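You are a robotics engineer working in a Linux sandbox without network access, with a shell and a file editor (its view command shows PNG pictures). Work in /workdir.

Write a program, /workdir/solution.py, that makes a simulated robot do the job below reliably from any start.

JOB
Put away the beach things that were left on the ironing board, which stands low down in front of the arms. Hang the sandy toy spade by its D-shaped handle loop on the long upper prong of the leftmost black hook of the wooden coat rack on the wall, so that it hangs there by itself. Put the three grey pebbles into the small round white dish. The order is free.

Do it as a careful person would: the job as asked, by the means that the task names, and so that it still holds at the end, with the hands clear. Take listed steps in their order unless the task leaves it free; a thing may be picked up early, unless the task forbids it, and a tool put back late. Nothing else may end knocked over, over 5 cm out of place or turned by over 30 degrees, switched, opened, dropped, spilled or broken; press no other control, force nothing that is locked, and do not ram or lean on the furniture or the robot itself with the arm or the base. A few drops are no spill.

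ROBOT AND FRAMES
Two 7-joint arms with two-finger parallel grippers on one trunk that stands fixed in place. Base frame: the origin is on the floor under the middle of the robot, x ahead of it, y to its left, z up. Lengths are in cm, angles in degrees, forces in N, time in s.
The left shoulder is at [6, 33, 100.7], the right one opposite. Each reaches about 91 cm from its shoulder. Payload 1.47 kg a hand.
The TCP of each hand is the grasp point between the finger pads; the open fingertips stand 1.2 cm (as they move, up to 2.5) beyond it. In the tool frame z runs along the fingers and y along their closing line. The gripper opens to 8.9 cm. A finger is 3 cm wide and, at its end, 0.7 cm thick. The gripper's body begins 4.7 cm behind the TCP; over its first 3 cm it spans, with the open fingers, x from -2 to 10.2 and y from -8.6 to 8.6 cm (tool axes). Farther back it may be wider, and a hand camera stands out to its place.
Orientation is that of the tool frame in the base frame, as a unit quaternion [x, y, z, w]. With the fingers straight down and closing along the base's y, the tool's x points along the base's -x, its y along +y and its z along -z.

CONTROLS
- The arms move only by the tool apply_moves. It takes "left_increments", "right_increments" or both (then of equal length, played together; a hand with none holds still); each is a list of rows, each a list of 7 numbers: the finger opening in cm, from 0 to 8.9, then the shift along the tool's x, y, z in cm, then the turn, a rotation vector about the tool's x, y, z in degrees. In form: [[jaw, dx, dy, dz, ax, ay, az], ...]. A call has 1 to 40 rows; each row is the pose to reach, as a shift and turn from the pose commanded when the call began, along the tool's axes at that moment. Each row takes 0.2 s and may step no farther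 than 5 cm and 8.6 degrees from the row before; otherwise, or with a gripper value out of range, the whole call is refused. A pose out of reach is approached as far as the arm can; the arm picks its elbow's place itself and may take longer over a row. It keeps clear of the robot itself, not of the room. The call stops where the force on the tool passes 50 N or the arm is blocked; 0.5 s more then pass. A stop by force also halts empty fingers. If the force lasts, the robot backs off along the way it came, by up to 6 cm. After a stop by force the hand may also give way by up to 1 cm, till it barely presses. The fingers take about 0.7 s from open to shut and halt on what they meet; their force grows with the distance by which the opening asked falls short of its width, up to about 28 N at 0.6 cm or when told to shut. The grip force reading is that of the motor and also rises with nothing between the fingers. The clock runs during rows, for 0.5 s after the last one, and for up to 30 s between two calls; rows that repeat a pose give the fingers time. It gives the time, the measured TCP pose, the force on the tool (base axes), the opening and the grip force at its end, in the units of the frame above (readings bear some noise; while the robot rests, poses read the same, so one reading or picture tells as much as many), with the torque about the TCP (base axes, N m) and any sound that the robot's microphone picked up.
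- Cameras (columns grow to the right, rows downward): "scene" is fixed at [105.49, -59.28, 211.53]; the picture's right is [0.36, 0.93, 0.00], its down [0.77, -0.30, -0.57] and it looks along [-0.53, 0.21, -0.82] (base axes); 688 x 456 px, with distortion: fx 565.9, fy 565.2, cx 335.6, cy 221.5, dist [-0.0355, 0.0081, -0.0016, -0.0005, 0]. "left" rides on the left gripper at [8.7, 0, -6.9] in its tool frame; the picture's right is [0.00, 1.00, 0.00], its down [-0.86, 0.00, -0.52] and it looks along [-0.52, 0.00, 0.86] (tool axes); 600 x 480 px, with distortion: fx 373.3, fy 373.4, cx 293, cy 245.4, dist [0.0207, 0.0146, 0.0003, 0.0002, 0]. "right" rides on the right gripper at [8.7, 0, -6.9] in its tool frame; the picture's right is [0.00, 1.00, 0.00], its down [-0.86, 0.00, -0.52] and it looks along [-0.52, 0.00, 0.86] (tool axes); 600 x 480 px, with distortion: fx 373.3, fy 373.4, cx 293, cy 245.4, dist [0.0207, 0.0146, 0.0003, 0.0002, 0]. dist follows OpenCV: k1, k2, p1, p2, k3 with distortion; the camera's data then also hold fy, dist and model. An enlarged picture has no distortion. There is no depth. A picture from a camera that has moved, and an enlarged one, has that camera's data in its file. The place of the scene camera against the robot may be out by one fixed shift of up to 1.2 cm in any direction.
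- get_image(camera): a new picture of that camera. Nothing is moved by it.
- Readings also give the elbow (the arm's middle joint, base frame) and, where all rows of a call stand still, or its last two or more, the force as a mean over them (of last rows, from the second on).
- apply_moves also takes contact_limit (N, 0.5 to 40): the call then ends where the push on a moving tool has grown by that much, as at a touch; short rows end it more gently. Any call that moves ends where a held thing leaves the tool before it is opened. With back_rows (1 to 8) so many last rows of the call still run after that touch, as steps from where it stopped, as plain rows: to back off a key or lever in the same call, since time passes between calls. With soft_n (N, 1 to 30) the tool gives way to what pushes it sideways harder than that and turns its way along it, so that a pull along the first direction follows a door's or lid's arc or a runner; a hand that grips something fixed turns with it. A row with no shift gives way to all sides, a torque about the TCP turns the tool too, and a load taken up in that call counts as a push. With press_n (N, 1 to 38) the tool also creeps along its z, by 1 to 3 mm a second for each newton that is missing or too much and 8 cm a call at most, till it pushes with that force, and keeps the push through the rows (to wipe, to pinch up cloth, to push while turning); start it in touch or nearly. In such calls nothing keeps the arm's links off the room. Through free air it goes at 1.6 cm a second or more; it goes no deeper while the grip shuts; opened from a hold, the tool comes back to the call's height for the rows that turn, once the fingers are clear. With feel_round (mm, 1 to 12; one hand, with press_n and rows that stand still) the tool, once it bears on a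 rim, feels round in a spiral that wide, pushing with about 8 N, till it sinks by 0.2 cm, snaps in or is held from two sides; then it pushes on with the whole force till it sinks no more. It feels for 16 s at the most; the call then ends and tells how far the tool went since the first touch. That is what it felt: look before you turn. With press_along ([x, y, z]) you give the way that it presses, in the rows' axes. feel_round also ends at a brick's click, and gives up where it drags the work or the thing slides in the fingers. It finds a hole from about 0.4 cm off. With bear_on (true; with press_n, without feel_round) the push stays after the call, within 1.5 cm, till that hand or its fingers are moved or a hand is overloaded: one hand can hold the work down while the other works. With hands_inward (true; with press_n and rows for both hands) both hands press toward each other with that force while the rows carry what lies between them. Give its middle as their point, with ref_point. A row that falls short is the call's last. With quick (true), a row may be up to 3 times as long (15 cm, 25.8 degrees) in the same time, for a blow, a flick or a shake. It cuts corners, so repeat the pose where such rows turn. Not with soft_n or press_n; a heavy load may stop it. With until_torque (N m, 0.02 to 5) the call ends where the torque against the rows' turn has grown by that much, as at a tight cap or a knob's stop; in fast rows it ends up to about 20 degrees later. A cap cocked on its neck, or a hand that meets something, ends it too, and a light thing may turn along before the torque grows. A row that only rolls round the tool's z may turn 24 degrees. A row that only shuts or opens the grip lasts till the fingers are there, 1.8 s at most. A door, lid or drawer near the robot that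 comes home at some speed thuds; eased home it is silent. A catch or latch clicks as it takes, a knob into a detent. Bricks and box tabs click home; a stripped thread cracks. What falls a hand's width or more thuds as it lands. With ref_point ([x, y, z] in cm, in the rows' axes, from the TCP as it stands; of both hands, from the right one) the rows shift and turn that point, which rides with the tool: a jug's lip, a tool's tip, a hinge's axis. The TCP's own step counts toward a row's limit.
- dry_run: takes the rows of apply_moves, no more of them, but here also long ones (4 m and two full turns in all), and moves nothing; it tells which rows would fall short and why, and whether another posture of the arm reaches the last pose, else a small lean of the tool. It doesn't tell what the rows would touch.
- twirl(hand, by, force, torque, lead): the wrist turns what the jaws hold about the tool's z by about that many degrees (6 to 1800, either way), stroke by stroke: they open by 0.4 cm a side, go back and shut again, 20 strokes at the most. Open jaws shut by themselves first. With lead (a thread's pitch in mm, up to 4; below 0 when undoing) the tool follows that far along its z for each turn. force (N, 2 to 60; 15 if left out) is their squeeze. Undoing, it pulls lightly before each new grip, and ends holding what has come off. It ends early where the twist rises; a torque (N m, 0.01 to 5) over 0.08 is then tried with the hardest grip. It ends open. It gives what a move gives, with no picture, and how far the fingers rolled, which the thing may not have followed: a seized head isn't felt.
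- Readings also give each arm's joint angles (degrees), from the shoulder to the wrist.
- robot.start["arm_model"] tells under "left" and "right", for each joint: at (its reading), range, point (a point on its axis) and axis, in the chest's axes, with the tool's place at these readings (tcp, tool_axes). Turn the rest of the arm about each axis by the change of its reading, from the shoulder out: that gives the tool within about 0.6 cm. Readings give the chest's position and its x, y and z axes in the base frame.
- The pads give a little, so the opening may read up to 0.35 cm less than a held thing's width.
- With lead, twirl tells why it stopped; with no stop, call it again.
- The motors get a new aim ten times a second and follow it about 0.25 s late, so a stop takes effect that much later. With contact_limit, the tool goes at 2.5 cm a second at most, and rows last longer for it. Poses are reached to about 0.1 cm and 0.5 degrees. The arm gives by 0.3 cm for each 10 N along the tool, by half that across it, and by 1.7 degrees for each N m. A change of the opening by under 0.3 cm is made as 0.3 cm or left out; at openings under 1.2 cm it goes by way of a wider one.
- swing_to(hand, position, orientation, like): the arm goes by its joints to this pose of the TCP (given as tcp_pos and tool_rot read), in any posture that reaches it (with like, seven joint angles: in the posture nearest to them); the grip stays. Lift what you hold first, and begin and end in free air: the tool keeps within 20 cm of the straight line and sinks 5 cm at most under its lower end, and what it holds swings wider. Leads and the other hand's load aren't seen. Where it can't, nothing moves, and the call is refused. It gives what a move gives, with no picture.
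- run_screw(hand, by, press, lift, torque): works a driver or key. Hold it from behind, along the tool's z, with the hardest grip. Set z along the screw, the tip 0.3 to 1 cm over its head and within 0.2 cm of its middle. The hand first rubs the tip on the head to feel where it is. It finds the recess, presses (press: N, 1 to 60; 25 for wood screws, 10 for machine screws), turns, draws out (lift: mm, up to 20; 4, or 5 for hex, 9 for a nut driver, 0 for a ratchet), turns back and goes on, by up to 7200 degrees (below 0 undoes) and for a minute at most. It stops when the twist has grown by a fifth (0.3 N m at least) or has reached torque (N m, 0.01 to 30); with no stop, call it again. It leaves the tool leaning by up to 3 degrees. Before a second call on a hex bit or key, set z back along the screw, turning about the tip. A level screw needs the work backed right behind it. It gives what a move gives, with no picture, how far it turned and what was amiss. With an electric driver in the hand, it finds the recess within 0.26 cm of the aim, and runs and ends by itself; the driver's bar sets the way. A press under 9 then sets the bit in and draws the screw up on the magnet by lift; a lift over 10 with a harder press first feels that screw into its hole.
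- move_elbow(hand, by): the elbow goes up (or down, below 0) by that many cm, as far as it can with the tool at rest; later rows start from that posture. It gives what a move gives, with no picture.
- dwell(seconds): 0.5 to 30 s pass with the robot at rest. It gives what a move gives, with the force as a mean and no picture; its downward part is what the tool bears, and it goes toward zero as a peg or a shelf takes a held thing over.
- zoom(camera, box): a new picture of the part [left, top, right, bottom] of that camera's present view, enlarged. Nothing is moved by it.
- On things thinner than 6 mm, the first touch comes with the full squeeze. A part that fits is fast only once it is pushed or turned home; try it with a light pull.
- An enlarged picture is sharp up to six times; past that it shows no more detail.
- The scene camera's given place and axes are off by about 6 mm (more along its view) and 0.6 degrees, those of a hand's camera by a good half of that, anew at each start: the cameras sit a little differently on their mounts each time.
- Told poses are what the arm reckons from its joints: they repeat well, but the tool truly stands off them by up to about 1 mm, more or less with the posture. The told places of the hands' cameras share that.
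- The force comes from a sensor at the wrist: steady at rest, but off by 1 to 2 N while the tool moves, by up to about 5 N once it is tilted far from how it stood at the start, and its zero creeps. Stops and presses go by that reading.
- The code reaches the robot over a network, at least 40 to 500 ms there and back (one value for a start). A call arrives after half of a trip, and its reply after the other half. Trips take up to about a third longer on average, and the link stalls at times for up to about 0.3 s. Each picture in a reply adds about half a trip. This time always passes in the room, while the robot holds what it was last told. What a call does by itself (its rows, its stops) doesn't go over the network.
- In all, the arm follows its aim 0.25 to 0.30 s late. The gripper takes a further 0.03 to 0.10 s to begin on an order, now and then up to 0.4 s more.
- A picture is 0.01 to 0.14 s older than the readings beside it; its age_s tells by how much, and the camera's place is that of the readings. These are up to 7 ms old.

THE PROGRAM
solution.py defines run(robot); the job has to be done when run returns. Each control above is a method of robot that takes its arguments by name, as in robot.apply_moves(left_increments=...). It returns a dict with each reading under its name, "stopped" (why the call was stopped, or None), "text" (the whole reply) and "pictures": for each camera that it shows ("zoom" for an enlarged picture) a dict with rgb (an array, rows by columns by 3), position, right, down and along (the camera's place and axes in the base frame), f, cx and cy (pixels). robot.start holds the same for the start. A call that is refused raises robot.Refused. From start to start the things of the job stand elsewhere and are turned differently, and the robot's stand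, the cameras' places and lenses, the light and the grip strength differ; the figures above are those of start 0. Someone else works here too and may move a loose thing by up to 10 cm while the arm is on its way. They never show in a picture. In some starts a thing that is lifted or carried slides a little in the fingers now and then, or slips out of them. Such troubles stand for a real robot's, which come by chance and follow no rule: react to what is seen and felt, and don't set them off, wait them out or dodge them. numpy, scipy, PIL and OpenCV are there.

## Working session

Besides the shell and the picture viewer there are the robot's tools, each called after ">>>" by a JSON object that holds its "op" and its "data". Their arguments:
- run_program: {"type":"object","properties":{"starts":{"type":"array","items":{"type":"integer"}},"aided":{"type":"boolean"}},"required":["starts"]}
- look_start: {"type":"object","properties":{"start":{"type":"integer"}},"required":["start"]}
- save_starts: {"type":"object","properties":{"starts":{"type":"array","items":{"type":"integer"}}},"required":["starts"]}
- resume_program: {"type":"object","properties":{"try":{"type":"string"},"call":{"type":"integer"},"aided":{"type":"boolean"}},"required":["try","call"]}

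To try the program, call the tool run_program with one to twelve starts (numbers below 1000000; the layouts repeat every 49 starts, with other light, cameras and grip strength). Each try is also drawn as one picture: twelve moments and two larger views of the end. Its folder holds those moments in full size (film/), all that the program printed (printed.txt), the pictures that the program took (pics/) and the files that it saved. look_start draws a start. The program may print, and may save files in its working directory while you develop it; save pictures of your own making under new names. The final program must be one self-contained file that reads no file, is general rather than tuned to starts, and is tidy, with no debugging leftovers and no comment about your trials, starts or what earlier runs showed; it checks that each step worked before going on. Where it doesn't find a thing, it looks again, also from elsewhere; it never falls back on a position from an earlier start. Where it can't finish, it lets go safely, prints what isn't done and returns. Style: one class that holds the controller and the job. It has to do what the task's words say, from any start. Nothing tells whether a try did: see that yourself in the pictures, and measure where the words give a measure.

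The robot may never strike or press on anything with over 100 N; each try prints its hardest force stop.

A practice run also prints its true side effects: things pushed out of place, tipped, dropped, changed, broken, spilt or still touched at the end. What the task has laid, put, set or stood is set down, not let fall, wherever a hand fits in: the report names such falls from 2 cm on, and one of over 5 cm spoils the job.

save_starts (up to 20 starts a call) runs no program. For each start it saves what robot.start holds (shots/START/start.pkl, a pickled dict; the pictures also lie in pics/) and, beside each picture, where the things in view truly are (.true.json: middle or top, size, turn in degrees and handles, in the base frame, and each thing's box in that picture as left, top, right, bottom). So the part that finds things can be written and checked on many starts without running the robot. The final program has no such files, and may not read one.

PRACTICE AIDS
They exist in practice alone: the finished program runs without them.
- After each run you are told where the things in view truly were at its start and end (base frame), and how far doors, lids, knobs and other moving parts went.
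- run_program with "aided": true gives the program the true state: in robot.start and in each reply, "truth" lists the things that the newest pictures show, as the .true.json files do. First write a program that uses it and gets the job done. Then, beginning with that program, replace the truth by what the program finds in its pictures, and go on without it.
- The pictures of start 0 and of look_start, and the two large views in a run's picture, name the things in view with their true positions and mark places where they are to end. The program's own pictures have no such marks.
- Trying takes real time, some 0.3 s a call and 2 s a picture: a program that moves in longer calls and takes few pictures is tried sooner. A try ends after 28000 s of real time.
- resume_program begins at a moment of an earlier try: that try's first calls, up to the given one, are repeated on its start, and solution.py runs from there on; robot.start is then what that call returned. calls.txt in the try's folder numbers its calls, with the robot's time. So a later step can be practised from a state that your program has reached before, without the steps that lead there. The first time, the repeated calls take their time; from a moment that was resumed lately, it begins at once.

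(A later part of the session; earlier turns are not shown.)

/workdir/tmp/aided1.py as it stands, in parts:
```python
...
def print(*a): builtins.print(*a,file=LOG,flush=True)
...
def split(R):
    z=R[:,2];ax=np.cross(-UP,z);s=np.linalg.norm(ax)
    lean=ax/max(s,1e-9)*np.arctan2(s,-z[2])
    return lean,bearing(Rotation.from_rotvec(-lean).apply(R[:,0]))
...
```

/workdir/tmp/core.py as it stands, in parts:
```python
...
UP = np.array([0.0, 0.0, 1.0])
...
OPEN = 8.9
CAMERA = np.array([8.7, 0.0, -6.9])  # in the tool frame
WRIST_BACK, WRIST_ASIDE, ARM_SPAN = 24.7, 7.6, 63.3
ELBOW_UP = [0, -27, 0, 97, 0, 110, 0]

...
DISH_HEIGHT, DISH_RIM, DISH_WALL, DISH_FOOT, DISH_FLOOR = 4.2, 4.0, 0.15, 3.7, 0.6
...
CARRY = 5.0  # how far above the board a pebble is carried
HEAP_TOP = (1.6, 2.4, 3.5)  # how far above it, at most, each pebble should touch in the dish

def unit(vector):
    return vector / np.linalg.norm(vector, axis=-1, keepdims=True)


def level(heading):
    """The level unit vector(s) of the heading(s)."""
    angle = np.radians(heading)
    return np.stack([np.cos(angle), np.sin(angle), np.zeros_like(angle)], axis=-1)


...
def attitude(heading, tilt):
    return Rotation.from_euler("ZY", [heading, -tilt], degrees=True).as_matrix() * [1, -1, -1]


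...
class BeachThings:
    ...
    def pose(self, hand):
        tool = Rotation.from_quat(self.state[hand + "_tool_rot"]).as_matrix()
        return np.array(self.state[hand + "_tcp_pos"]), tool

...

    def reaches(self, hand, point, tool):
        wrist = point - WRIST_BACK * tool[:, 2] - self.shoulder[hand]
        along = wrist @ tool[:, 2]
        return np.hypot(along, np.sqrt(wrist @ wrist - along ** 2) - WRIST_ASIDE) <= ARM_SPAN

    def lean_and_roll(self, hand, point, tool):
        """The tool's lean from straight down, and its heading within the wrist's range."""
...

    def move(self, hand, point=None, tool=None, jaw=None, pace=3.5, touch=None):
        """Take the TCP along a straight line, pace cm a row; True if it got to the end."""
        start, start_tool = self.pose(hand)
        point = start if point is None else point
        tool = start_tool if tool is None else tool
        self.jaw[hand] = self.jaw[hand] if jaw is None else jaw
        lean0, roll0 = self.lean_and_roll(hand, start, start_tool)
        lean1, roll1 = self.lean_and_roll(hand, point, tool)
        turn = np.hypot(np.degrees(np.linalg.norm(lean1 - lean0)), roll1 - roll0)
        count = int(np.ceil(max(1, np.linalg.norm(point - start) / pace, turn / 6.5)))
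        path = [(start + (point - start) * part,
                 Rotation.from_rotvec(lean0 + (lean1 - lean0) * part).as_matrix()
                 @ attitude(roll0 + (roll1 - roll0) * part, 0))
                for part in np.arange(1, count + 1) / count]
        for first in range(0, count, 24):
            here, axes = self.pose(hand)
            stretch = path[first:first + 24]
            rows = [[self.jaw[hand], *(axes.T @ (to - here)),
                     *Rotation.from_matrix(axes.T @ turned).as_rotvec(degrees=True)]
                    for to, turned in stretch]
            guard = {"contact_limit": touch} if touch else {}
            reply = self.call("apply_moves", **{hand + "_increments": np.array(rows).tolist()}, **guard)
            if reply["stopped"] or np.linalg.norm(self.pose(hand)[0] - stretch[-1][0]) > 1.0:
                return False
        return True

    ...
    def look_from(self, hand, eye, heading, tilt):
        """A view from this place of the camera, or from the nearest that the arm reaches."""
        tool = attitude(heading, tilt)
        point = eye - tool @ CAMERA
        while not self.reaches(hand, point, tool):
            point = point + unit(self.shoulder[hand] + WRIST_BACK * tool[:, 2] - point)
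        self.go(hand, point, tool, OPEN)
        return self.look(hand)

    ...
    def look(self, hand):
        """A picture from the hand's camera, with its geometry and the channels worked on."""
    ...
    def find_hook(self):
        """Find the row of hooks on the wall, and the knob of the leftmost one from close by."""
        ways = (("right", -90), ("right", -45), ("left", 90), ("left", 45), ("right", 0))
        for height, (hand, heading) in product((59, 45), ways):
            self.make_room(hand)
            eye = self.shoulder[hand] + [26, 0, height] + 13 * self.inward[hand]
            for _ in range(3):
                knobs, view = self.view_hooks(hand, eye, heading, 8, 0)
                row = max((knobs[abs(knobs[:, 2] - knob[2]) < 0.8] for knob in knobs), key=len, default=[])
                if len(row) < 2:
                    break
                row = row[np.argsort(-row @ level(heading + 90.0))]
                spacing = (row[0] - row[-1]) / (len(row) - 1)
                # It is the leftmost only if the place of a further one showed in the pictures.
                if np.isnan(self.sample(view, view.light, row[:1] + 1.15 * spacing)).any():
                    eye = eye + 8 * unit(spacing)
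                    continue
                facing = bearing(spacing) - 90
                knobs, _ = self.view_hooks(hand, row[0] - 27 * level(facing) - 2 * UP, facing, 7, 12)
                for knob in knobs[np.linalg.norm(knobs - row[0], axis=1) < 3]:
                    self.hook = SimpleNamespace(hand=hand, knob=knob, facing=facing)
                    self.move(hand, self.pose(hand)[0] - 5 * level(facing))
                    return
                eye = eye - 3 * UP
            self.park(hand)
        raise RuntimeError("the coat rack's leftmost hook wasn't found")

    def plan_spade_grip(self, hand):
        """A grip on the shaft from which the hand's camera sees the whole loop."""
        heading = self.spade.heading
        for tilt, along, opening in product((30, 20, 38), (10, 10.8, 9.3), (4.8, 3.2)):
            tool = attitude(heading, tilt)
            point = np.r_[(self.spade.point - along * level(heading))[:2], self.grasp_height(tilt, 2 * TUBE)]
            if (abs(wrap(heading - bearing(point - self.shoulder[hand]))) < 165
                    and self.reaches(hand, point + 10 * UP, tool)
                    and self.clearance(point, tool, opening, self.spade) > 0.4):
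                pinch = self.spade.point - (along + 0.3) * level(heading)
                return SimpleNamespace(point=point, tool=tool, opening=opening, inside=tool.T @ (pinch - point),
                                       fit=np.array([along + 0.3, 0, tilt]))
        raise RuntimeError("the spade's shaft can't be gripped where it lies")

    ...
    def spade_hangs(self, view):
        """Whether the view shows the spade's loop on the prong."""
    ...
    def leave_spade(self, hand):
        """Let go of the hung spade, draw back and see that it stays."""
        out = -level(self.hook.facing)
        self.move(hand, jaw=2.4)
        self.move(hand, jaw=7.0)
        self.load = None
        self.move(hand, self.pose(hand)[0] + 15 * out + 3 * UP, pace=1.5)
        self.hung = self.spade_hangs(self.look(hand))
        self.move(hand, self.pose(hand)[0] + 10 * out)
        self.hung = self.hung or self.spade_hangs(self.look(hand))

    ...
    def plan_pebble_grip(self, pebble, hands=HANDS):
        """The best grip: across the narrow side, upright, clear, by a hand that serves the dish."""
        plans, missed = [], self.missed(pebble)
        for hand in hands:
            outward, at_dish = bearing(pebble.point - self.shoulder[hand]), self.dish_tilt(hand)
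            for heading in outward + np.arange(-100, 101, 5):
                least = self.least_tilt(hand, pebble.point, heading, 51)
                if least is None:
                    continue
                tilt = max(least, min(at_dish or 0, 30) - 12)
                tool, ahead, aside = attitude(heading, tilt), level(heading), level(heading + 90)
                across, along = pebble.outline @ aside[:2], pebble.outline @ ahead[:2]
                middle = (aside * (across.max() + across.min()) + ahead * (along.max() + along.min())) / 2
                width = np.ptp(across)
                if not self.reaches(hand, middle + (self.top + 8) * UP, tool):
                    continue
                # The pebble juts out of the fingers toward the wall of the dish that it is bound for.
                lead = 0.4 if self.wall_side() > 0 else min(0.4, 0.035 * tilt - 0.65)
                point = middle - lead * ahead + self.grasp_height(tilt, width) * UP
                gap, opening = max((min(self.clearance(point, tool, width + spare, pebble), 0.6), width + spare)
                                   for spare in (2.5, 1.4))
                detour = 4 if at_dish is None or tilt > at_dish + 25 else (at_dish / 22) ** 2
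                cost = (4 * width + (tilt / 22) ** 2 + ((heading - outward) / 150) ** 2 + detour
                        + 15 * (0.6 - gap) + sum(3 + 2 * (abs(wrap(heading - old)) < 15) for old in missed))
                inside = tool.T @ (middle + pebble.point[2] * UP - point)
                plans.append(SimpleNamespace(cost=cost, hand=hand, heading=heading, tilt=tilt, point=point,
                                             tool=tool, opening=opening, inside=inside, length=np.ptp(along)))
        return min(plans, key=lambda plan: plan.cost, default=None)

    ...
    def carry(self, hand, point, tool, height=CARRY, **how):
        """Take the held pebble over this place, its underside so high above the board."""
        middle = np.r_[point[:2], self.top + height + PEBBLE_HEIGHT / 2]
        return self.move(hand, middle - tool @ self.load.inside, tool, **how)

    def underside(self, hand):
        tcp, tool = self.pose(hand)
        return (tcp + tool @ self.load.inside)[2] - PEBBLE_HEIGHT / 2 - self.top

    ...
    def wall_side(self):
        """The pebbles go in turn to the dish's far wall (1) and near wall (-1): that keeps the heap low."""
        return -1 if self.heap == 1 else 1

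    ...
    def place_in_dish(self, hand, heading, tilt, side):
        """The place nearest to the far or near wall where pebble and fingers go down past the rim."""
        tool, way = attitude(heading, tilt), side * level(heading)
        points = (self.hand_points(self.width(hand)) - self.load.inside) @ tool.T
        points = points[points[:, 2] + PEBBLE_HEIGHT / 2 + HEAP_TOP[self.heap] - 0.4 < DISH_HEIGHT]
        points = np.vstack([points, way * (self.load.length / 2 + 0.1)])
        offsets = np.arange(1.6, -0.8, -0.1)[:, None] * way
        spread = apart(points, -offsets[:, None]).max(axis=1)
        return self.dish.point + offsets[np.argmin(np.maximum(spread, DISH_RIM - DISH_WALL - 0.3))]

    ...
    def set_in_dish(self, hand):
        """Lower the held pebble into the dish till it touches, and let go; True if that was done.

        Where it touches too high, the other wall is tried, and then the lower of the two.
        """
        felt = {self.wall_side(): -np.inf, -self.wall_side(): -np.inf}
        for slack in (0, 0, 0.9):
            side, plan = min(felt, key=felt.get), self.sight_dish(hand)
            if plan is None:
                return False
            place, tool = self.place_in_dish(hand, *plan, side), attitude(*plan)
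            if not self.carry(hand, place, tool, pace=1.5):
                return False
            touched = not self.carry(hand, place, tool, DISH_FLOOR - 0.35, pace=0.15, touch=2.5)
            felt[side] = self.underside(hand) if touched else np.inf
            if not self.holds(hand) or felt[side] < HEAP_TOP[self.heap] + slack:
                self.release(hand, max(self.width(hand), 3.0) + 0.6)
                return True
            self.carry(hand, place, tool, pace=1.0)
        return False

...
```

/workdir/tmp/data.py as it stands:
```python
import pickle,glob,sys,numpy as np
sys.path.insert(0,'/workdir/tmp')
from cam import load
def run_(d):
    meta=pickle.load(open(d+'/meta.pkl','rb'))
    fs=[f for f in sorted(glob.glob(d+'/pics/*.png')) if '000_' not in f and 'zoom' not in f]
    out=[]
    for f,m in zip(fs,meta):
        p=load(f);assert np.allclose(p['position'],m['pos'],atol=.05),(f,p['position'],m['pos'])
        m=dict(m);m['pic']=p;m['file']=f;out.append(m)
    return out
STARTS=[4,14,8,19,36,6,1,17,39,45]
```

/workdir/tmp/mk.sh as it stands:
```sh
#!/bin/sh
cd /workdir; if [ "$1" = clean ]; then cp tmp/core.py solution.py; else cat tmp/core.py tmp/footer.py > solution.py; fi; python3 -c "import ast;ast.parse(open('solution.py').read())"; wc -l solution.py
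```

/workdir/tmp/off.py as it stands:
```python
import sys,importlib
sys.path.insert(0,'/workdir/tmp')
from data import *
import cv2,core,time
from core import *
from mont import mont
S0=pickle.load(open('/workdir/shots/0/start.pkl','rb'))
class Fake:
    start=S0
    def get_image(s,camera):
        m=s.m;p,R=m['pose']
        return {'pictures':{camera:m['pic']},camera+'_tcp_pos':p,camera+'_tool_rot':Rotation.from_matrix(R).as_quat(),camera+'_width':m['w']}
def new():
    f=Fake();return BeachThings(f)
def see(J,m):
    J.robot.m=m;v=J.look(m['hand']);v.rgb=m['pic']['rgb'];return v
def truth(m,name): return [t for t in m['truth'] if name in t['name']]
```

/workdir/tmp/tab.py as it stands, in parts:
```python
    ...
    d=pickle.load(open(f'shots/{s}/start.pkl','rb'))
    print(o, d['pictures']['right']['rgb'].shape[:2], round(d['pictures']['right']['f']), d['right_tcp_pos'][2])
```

```bash
cd /workdir; python3 - <<'E'
import re,glob
for d in sorted(glob.glob('runs/01[67]_start*')):
    L=open(d+'/log.txt').read().split('\n');out=[];cur=[]
    for i,l in enumerate(L):
        if l.startswith('place_in_dish'):
            a=l.split(')')[0].split(',');side=a[-1];z=None
            for k in L[i+1:i+5]:
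                if 'force on the tool' in k: z=float(re.search(r'\[([^]]*)\]',k)[1].split()[2]);break
            cur.append((side,z,a[-2]))
        if l.startswith('release') and cur:
            u=float(l.split()[2]);out.append('t%s '%cur[-1][2]+' '.join('%s%.1f'%('F' if s=='1' else 'N',(z or 0)-(cur[-1][1] or 0)+u) for s,z,t in cur));cur=[]
    print(d[5:],' | '.join(out))
E
grep -v " look " runs/017_start29/log.txt | sed 's/ q \[[^]]*\]//' | grep -E -B3 -A8 "^  #62 " | cut -c1-170;  grep -v " look " runs/017_start15/log.txt | sed 's/ q \[[^]]*\]//' | grep -m1 -A16 "^dish_att" | cut -c1-150
```

```text
016_start12 t33 F0.8 | t33 N2.2 | t33 F3.4
016_start19 t21 F0.8 | t24 N2.3 | t24 F3.0
016_start2 t0 F0.7 | t0 N2.2 | t0 F3.2
016_start27 t27 F0.7 | t27 N2.0 | t27 F3.6 N3.6 N3.5
016_start29 t30 F0.9
016_start3 t0 F0.6 | t18 N2.1 | t18 F3.5
016_start39 t6 F0.7 | t9 N2.1 | t9 F2.5
016_start8 t36 F1.0 | t36 N2.0 | t36 F2.6
017_start0 t3 F0.8 | t21 N2.0 | t21 F3.8 N3.7 N3.7
017_start1 t9 F0.8 | t15 N2.0 | t9 F3.5 N3.7 F3.5
017_start10 t0 F0.6 | t0 N2.2 | t12 F3.7 N3.7 N3.6
017_start11 t0 F0.7 | t36 N2.0 | t0 F3.8 N3.9 F3.8
017_start13 t0 F0.9 | t0 N2.7 F2.6 F2.5 | t9 F4.1 N3.0
017_start15 t9 F-90.8 N0.5 | t9 N2.3 | t9 F4.0 N4.3 F4.0
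017_start29 t30 F0.8 | t30 N2.1 | t30 F3.5 N3.2
017_start4 t9 F0.8 | t30 N2.0 | t27 F3.2
017_start5 t18 F0.9 | t27 N1.9 | t24 F3.6 N3.5 N3.4
017_start6 t0 F0.7 | t0 N2.1 | t0 F2.4
017_start7 t0 F0.9 | t0 N2.4 | t0 F3.8 N3.7 N3.5
017_start9 t15 F0.8 | t18 N2.4 F2.6 N2.4 | t21 F3.5 N4.3 F3.5
  #59 124s apply left [78.11 23.77 91.05] w 5.39 F [-0.1, -0.6, 0.1]   gap 17.1
  #60 125s apply left [78.27 23.61 91.96] w 0.0 F [-0.2, -0.9, 9.3]   gap 17.1
  #61 127s apply left [78.25 23.59 91.94] w 5.39 F [-0.3, -0.5, 0.0]   gap 17.1
  #62 128s apply left [78.14 23.71 96.46] w 5.39 F [0.1, 0.0, -0.5]   gap 17.1
move (left,[78.25 23.59 97.47]) -> False  
grasp (left,<cost=14.59 hand=left heading=42.93 tilt=21 point=[78.14 23.75 90.93] opening=5.43 inside=[-0.36  0.    2.07]>,1.50,5.20) -> False  
pick_pebble (<point=[78.43 24.02 88.87] area=8.27>,<cost=13.28 hand=left heading=42.80 tilt=21 point=[78.11 23.75 90.94] opening=5.10 inside=[-0.37 -0.    2.08]>) -> Fals
  #63 129s apply left [78.16 23.74 97.97] w 5.39 F [-0.1, -0.2, 0.1]   gap 17.1
  #64 133s apply left [ 34.08  29.96 124.03] w 8.89 F [0.0, -0.6, 0.2]   gap 17.1
  #65 136s apply left [ 58.18  16.66 125.23] w 8.89 F [-0.2, -1.3, -0.4]   gap 17.1
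  #67 139s apply right [ 58.11 -23.55 125.28] w 8.89 F [0.5, -0.2, -0.9]   gap 23.3
notice (<>,<>) -> None (dish,<point=[81.55  8.89 87.97] quality=0.69>,spade,None,(<point=[ 86.21 -11.03  88.87] area=9.30>,<point=[ 84.57 -20.89  88.87] area=8.26>,<point
dish_attitude (right) -> (7.78,9)  
  #60 118s apply right [57.52  7.07 95.8 ] w 3.24 F [0.1, 0.3, -0.8]   gap 35.2
notice (<>) -> None (dish,<point=[62.25  7.98 87.98] quality=0.63>,spade,None,(<point=[75.45 -5.5  88.88] area=7.66>,<point=[ 65.91 -22.69  88.88] are
dish_attitude (right) -> (8.05,9)  
place_in_dish (right,8.05,9,1) -> [63.34  8.13 87.98] [62.25  7.98 87.98] 
  #62 119s apply right [63.04  8.   95.73] w 3.24 F [0.0, 0.1, -0.9]   gap 37.0
  #63 125s apply right [62.91  8.05 92.2 ] w 3.24 F [0.3, 0.6, -0.1]   gap 37.5
  #64 127s apply right [63.02  8.04 91.29] w 3.24 F [0.2, -0.1, 1.4]   gap 37.5
  #65 129s apply right [62.94  8.11 95.71] w 3.24 F [-0.1, 0.1, 0.1]   gap 37.3
dish_attitude (right) -> (8.05,9)  
  #66 130s apply right [57.57  7.27 95.72] w 3.24 F [0.0, 0.5, -0.4]   gap 35.4
notice (<>) -> None (dish,<point=[62.25  8.03 87.98] quality=0.64>,spade,None,(<point=[75.45 -5.5  88.88] area=7.66>,<point=[ 65.91 -22.69  88.88] are
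dish_attitude (right) -> (8.10,9)  
place_in_dish (right,8.10,9,-1) -> [61.56  7.93 87.98] [62.25  8.03 87.98] 
  #68 131s apply right [61.13  7.91 95.95] w 3.24 F [0.8, 0.3, -0.3]   gap 36.5
  #69 137s apply right [61.15  7.84 92.28] w 3.24 F [0.5, 0.0, -0.8]   gap 36.8
  #70 139s apply right [61.17  7.92 91.3 ] w 3.24 F [0.5, 0.3, 0.5] stopped in row 9 (right hand): the force on the tool changed by as much as   gap 3
```

```bash
cd /workdir; g(){ grep -v " look " runs/017_start$1/log.txt | sed 's/ q \[[^]]*\]//;s/gap [0-9.]*$//;s/ quality=[0-9.]*//;s/ 88\.[0-9]*\] area//g;s/point=//g' | grep -E -m1 -B$3 -A$4 "^  #$2 " | grep -E "$5" | cut -c1-190; }; g 29 67 0 1 notice; echo; g 11 108 6 8 "#10[5-8]|notice"; echo; g 4 64 6 8 "#6[1-4]|notice"; echo; g 10 96 8 9 "#9[2-6]|notice"; echo; g 15 104 8 9 "#10[0-4]|notice"; g 7 59 8 9 "#5[6-9]|notice"
```

```text
notice (<>,<>) -> None (dish,<[81.55  8.89 87.97]>,spade,None,(<[ 86.21 -11.03 =9.30>,<[ 84.57 -20.89 =8.26>,<[79.52 24.88=6.56>)) 0.5cpu

  #105 209s apply right [79.42 -5.73 90.96] w 5.67 F [0.4, -0.2, -0.5]   
  #106 210s apply right [79.41 -5.73 90.97] w 3.43 F [0.3, -0.4, -0.4]   
  #107 212s apply right [79.39 -5.69 95.8 ] w 3.43 F [0.3, -0.2, -1.1]   
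  #108 214s apply right [67.51  9.91 96.02] w 0.0 F [0.5, 0.1, -0.4] stopped in row 6 (right hand): the held thing left the tool; the commanded   
notice (<>,<>) -> None (dish,<[66.26 21.88 87.96]>,spade,None,(<[69.74  4.28=8.73>)) 0.3cpu

  #61 130s apply left [54.73 24.67 90.7 ] w 5.19 F [-0.4, 0.1, 0.4]   
  #62 131s apply left [54.74 24.67 90.73] w 3.08 F [-0.6, 0.1, 0.5]   
  #63 133s apply left [54.7  24.68 95.63] w 2.93 F [-0.6, -0.1, -0.1]   
  #64 133s apply left [54.95 24.32 95.51] w 0.0 F [-0.2, 0.1, 0.6] stopped in row 1 (left hand): the held thing left the tool; the commanded p  
notice (<>,<>) -> None (dish,<[72.7   9.15 87.95]>,spade,None,(<[ 73.51 -20.44 =8.73>,<[84.54 -5.54=8.97>,<[54.16 21.4 =7.08>)) 0.4cpu

notice (<>,<>) -> None (dish,<[ 60.46 -12.99  87.99]>,spade,None,(<[68.78 -0.73=7.66>)) 0.4cpu
notice (<>) -> None (dish,<[ 60.46 -12.99  87.99]>,spade,None,(<[68.87 -0.7 =8.64>)) 0.1cpu
  #92 204s apply right [68.42 -0.7  97.38] w 5.26 F [0.1, -0.2, -0.5]   
  #93 207s apply right [68.42 -0.75 90.76] w 5.26 F [0.2, -0.2, -0.4]   
  #94 209s apply right [68.41 -0.72 90.77] w 0.0 F [0.2, -0.2, -0.3]   
  #95 210s apply right [68.41 -0.72 90.77] w 5.38 F [0.0, -0.1, -0.5]   
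  #96 212s apply right [68.43 -0.74 97.46] w 5.38 F [0.3, -0.3, -0.7]   
notice (<>,<>) -> None (dish,<[ 60.46 -12.94  87.99]>,spade,None,(<[66.9   7.08=7.61>)) 0.4cpu

notice (<>,<>) -> None (dish,<[62.2   7.88 87.98]>,spade,None,(<[75.35 -5.45=7.51>)) 0.3cpu
notice (<>) -> None (dish,<[62.2   7.88 87.98]>,spade,None,(<[75.28 -5.22=8.68>)) 0.2cpu
  #100 192s apply right [74.99 -5.56 97.45] w 5.48 F [0.4, 0.2, 0.0]   
  #101 195s apply right [75.03 -5.46 90.88] w 5.48 F [0.5, 0.1, 0.0]   
  #102 196s apply right [75.03 -5.46 90.89] w 0.0 F [0.5, 0.0, 0.0]   
  #103 197s apply right [75.03 -5.46 90.89] w 5.4 F [0.5, 0.2, 0.1]   
  #104 199s apply right [74.92 -5.49 97.4 ] w 5.4 F [0.5, 0.7, -0.4]   
notice (<>,<>) -> None (dish,<[62.15  7.93 87.98]>,spade,None,(<[75.23  0.43=7.75>)) 0.4cpu
notice (<>) -> None (dish,<[62.15  7.93 87.98]>,spade,None,(<[75.09  0.7 =8.71>)) 0.2cpu
notice (<>,<>) -> None (dish,<[ 65.37 -14.86  87.96]>,spade,None,(<[67.48 -1.44=9.29>,<[56.5   4.1 =7.62>,<[ 65.71 -28.52 =8.00>)) 0.3cpu
notice (<>) -> None (dish,<[ 65.37 -14.86  87.96]>,spade,None,(<[67.48 -1.44=9.29>,<[56.43  3.79=8.76>,<[ 65.71 -28.52 =8.00>)) 0.1cpu
  #56 118s apply right [56.71  3.36 90.65] w 5.49 F [0.0, 0.1, 0.0]   
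  #57 119s apply right [56.7   3.37 90.67] w 0.0 F [-0.1, 0.2, 0.1]   
  #58 120s apply right [56.7   3.37 90.67] w 5.41 F [0.0, 0.1, -0.1]   
  #59 122s apply right [56.67  3.41 97.42] w 5.41 F [0.2, 0.2, 0.0]   
notice (<>,<>) -> None (dish,<[ 65.37 -14.86  87.96]>,spade,None,(<[67.47 -1.38=9.29>,<[57.99 12.65=6.98>,<[ 65.64 -28.5  =8.13>)) 0.4cpu
notice (<>) -> None (dish,<[ 65.37 -14.86  87.96]>,spade,None,(<[67.47 -1.38=9.29>,<[57.42 12.77=8.26>,<[ 65.64 -28.5  =8.13>)) 0.1cpu
```

```bash
cd /workdir; cp tmp/core.py tmp/core_v2.py; python3 - <<'E'
s=open('tmp/core.py').read()
def rep(a,b,n=1):
    global s
    assert s.count(a)==n,(a,s.count(a))
    s=s.replace(a,b)
rep('''WRIST_BACK, WRIST_ASIDE, ARM_SPAN = 24.7, 7.6, 63.3
''','''WRIST_BACK, WRIST_ASIDE = 24.7, 7.6
FULL_SPAN, EASY_SPAN = 63.3, 57.0  # from the shoulder to the wrist
''')
rep('''    def reaches(self, hand, point, tool):
        wrist = point - WRIST_BACK * tool[:, 2] - self.shoulder[hand]
        along = wrist @ tool[:, 2]
        return np.hypot(along, np.sqrt(wrist @ wrist - along ** 2) - WRIST_ASIDE) <= ARM_SPAN
''','''    def span(self, hand, point, tool):
        """How far the arm is stretched with the tool at this pose."""
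        x, y, z = (point - self.shoulder[hand]) @ tool
        return np.hypot(z - WRIST_BACK, np.hypot(x, y) - WRIST_ASIDE)

    def reaches(self, hand, point, tool):
        return self.span(hand, point, tool) <= FULL_SPAN

    def draw_in(self, hand, point, tool, span):
        """The point moved toward the shoulder, where need be, so that the arm has this span at most."""
        excess = max(0, self.span(hand, point, tool) - span)
        return point + excess * unit(self.shoulder[hand] + WRIST_BACK * tool[:, 2] - point)
''')
a=s.index('    def move(self, hand, point=None');b=s.index('        for first in range(0, count, 24):')
s=s[:a]+'''    def path(self, hand, point, tool, pace):
        """Poses along the straight way to this one, drawn in where they would overstretch the arm."""
        start, start_tool = self.pose(hand)
        lean0, roll0 = self.lean_and_roll(hand, start, start_tool)
        lean1, roll1 = self.lean_and_roll(hand, point, tool)
        spans = self.span(hand, start, start_tool), self.span(hand, point, tool)
        turn = np.hypot(np.degrees(np.linalg.norm(lean1 - lean0)), roll1 - roll0)
        count = int(np.ceil(max(1, np.linalg.norm(point - start) / pace, turn / 6)))
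        poses = []
        for part in np.arange(1, count + 1) / count:
            turned = (Rotation.from_rotvec(lean0 + (lean1 - lean0) * part).as_matrix()
                      @ attitude(roll0 + (roll1 - roll0) * part, 0))
            span = max(EASY_SPAN, np.interp(part, (0, 1), spans))
            to = self.draw_in(hand, start + (point - start) * part, turned, span)
            to[2] = max(to[2], min(start[2], point[2]))
            poses.append((to, turned))
        return poses

    def move(self, hand, point=None, tool=None, jaw=None, pace=3.0, touch=None):
        """Take the TCP to a pose, pace cm a row, until a touch of so many N; True if it got there."""
        here, axes = self.pose(hand)
        path = self.path(hand, here if point is None else point, axes if tool is None else tool, pace)
        self.jaw[hand] = self.jaw[hand] if jaw is None else jaw
'''+s[b:]
rep("for first in range(0, count, 24):","for first in range(0, len(path), 24):")
rep('''        point = eye - tool @ CAMERA
        while not self.reaches(hand, point, tool):
            point = point + unit(self.shoulder[hand] + WRIST_BACK * tool[:, 2] - point)
        self.go(hand, point, tool, OPEN)
''','''        self.go(hand, self.draw_in(hand, eye - tool @ CAMERA, tool, FULL_SPAN - 0.5), tool, OPEN)
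''')
rep('''                    self.move(hand, self.pose(hand)[0] - 5 * level(facing))
''','''                    self.back_off(hand, 6)
''')
rep('''    def plan_spade_grip(self, hand):''','''    def back_off(self, hand, distance):
        """Take the empty hand away from the wall, and down as far as its reach then asks."""
        point, tool = self.pose(hand)
        point = point - distance * level(self.hook.facing)
        while self.span(hand, point, tool) > EASY_SPAN + 2 and point[2] > self.hook.knob[2] - 25:
            point = point - UP
        self.move(hand, point)

    def plan_spade_grip(self, hand):''')
rep('''        out = -level(self.hook.facing)
        self.move(hand, jaw=2.4)
        self.move(hand, jaw=7.0)
        self.load = None
        self.move(hand, self.pose(hand)[0] + 15 * out + 3 * UP, pace=1.5)
        self.hung = self.spade_hangs(self.look(hand))
        self.move(hand, self.pose(hand)[0] + 10 * out)
''','''        self.move(hand, jaw=2.4)
        self.move(hand, jaw=7.0)
        self.load = None
        self.move(hand, self.pose(hand)[0] - 15 * level(self.hook.facing) + 3 * UP, pace=1.5)
        self.hung = self.spade_hangs(self.look(hand))
        self.back_off(hand, 10)
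''')
rep('''HEAP_TOP = (1.6, 2.4, 3.5)  # how far above it, at most, each pebble should touch in the dish''','''HEAP_TOP = (1.2, 2.0, 3.1)  # about how far above it each pebble in turn touches in the dish''')
rep("HEAP_TOP[self.heap] - 0.4 < DISH_HEIGHT","HEAP_TOP[self.heap] < DISH_HEIGHT")
rep("for slack in (0, 0, 0.9):","for slack in (0.55, 0.8, 1.3):")
rep('''            touched = not self.carry(hand, place, tool, DISH_FLOOR - 0.35, pace=0.15, touch=2.5)
            felt[side] = self.underside(hand) if touched else np.inf
''','''            self.carry(hand, place, tool, -0.1, pace=0.15, touch=2.5)
            felt[side] = self.underside(hand) if self.underside(hand) > DISH_FLOOR / 2 else np.inf
''')
rep('''                # The pebble juts out of the fingers toward the wall of the dish that it is bound for.
                lead = 0.4 if self.wall_side() > 0 else min(0.4, 0.035 * tilt - 0.65)
''','''                # As far as the tilted pads allow, the pebble juts out toward its wall of the dish.
                leads = (0.4, 0.15) if self.wall_side() > 0 else (-0.65, -0.05)
                lead = np.interp(tilt, (0, 20, 30, 45), (*leads, 0.2, 0.45))
''')
open('tmp/core.py','w').write(s)
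E
tmp/mk.sh; cd tmp; cat > t10.py <<'E'
from off import *
np.set_printoptions(precision=1,suppress=True,linewidth=160)
J=new()
def go(p0,a0,p1,a1):
    J.state['right_tcp_pos']=p0;J.state['right_tool_rot']=Rotation.from_matrix(attitude(*a0)).as_quat()
    P=J.path('right',np.array(p1,float),attitude(*a1),3.0);pts=np.array([p0]+[p for p,_ in P])
    print(len(P),'step %.1f'%np.linalg.norm(np.diff(pts,axis=0),axis=1).max(),'ymin %.1f'%pts[:,1].min(),np.array([J.span('right',*p) for p in P])[::3],pts[len(P)//2])
go((45,-33,148),(-78,110),(60,-8,101),(-90,30))
go((60,-8,96),(-90,30),(40,-37.6,157.5),(-90,90))
go((40,-28,146),(-90,98),(34,-30,123.7),(0,0))
go((34,-30,123.7),(0,0),(24,-29.7,156.6),(-90,110))
go((86.9,-8.4,95.7),(32,45),(55.6,-3.2,95.8),(30,45))
go((78,23,95.9),(43,21),(76,9,95.8),(-8,30))
go((40,-37.6,157.5),(-90,90),(60,-8,96),(-90,30))
E
python3 t10.py
```

```text
1139 solution.py
19 step 3.0 ymin -33.0 [49.7 52.6 55.8 57.  58.5 60.7 62.9] [ 51.6 -21.5 125.4]
24 step 3.0 ymin -37.6 [61.1 61.  61.1 61.2 61.2 61.1 61.1 61.4] [ 50.  -22.8 126.8]
23 step 1.5 ymin -30.0 [55.2 57.  57.  57.  57.  57.  55.8 53. ] [ 36.2 -29.7 133.8]
24 step 1.8 ymin -30.5 [53.1 56.1 57.  57.  57.  56.8 54.5 51.7] [ 28.4 -30.4 138.8]
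11 step 2.9 ymin -8.4 [60.  52.3 44.9 37.9] [72.7 -6.  95.7]
10 step 1.4 ymin 9.0 [75.9 72.8 69.8 66.8] [77.  16.  95.8]
24 step 3.0 ymin -37.6 [61.7 61.2 61.1 61.1 61.2 61.1 61.  61. ] [ 50.  -22.8 126.8]
```

```bash
cd /workdir && ls && ls runs | tail -20 && wc -l tmp/core.py solution.py && cat tmp/mk.sh && cat tmp/lg.sh
```

```text
pics
runs
shots
solution.py
start0
tmp
016_start12
016_start19
016_start2
016_start27
016_start29
016_start3
016_start39
016_start8
017_start0
017_start1
017_start10
017_start11
017_start13
017_start15
017_start29
017_start4
017_start5
017_start6
017_start7
017_start9
  1074 tmp/core.py
  1139 solution.py
  2213 total
#!/bin/sh
cd /workdir; if [ "$1" = clean ]; then cp tmp/core.py solution.py; else cat tmp/core.py tmp/footer.py > solution.py; fi; python3 -c "import ast;ast.parse(open('solution.py').read())"; wc -l solution.py
#!/usr/bin/env python3
import sys,re
for d in sys.argv[1:]:
    L=open(d+'/log.txt').read().split('\n');t=[];ev=[]
    gaps=[float(x) for l in L for x in re.findall(r'gap ([\d.]+)$',l)]
    for l in L:
        if m:=re.match(r'  #(\d+)',l): n=m[1]
        if m:=re.match(r'release underside (\S+) rel dish \[ *(\S+) +(\S+)',l): ev.append(m[1] if abs(float(m[2]))+abs(float(m[3]))<4 else 'aside')
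        elif 'left the tool' in l: ev.append('SLIP#'+n)
        elif re.search(r'RAISED|REFUSED|blocked|sound|hear',l): ev.append('#'+n+l[:90])
        elif re.match(r'(grasp|pick_\w+|thread\w+|spade_hangs|prong\w+).*-> False|check_grip.*-> None|put_back',l): ev.append(l.split()[0]+'!#'+n)
        elif re.match(r'move .*False',l) and 'force on the tool changed' not in prev and 'left the tool' not in prev: ev.append('short#'+n)
        elif l.startswith('place_in_dish'): ev.append('p')
        prev=l
    print(d[5:],'gap',min(gaps,default=0),' '.join(ev))
```

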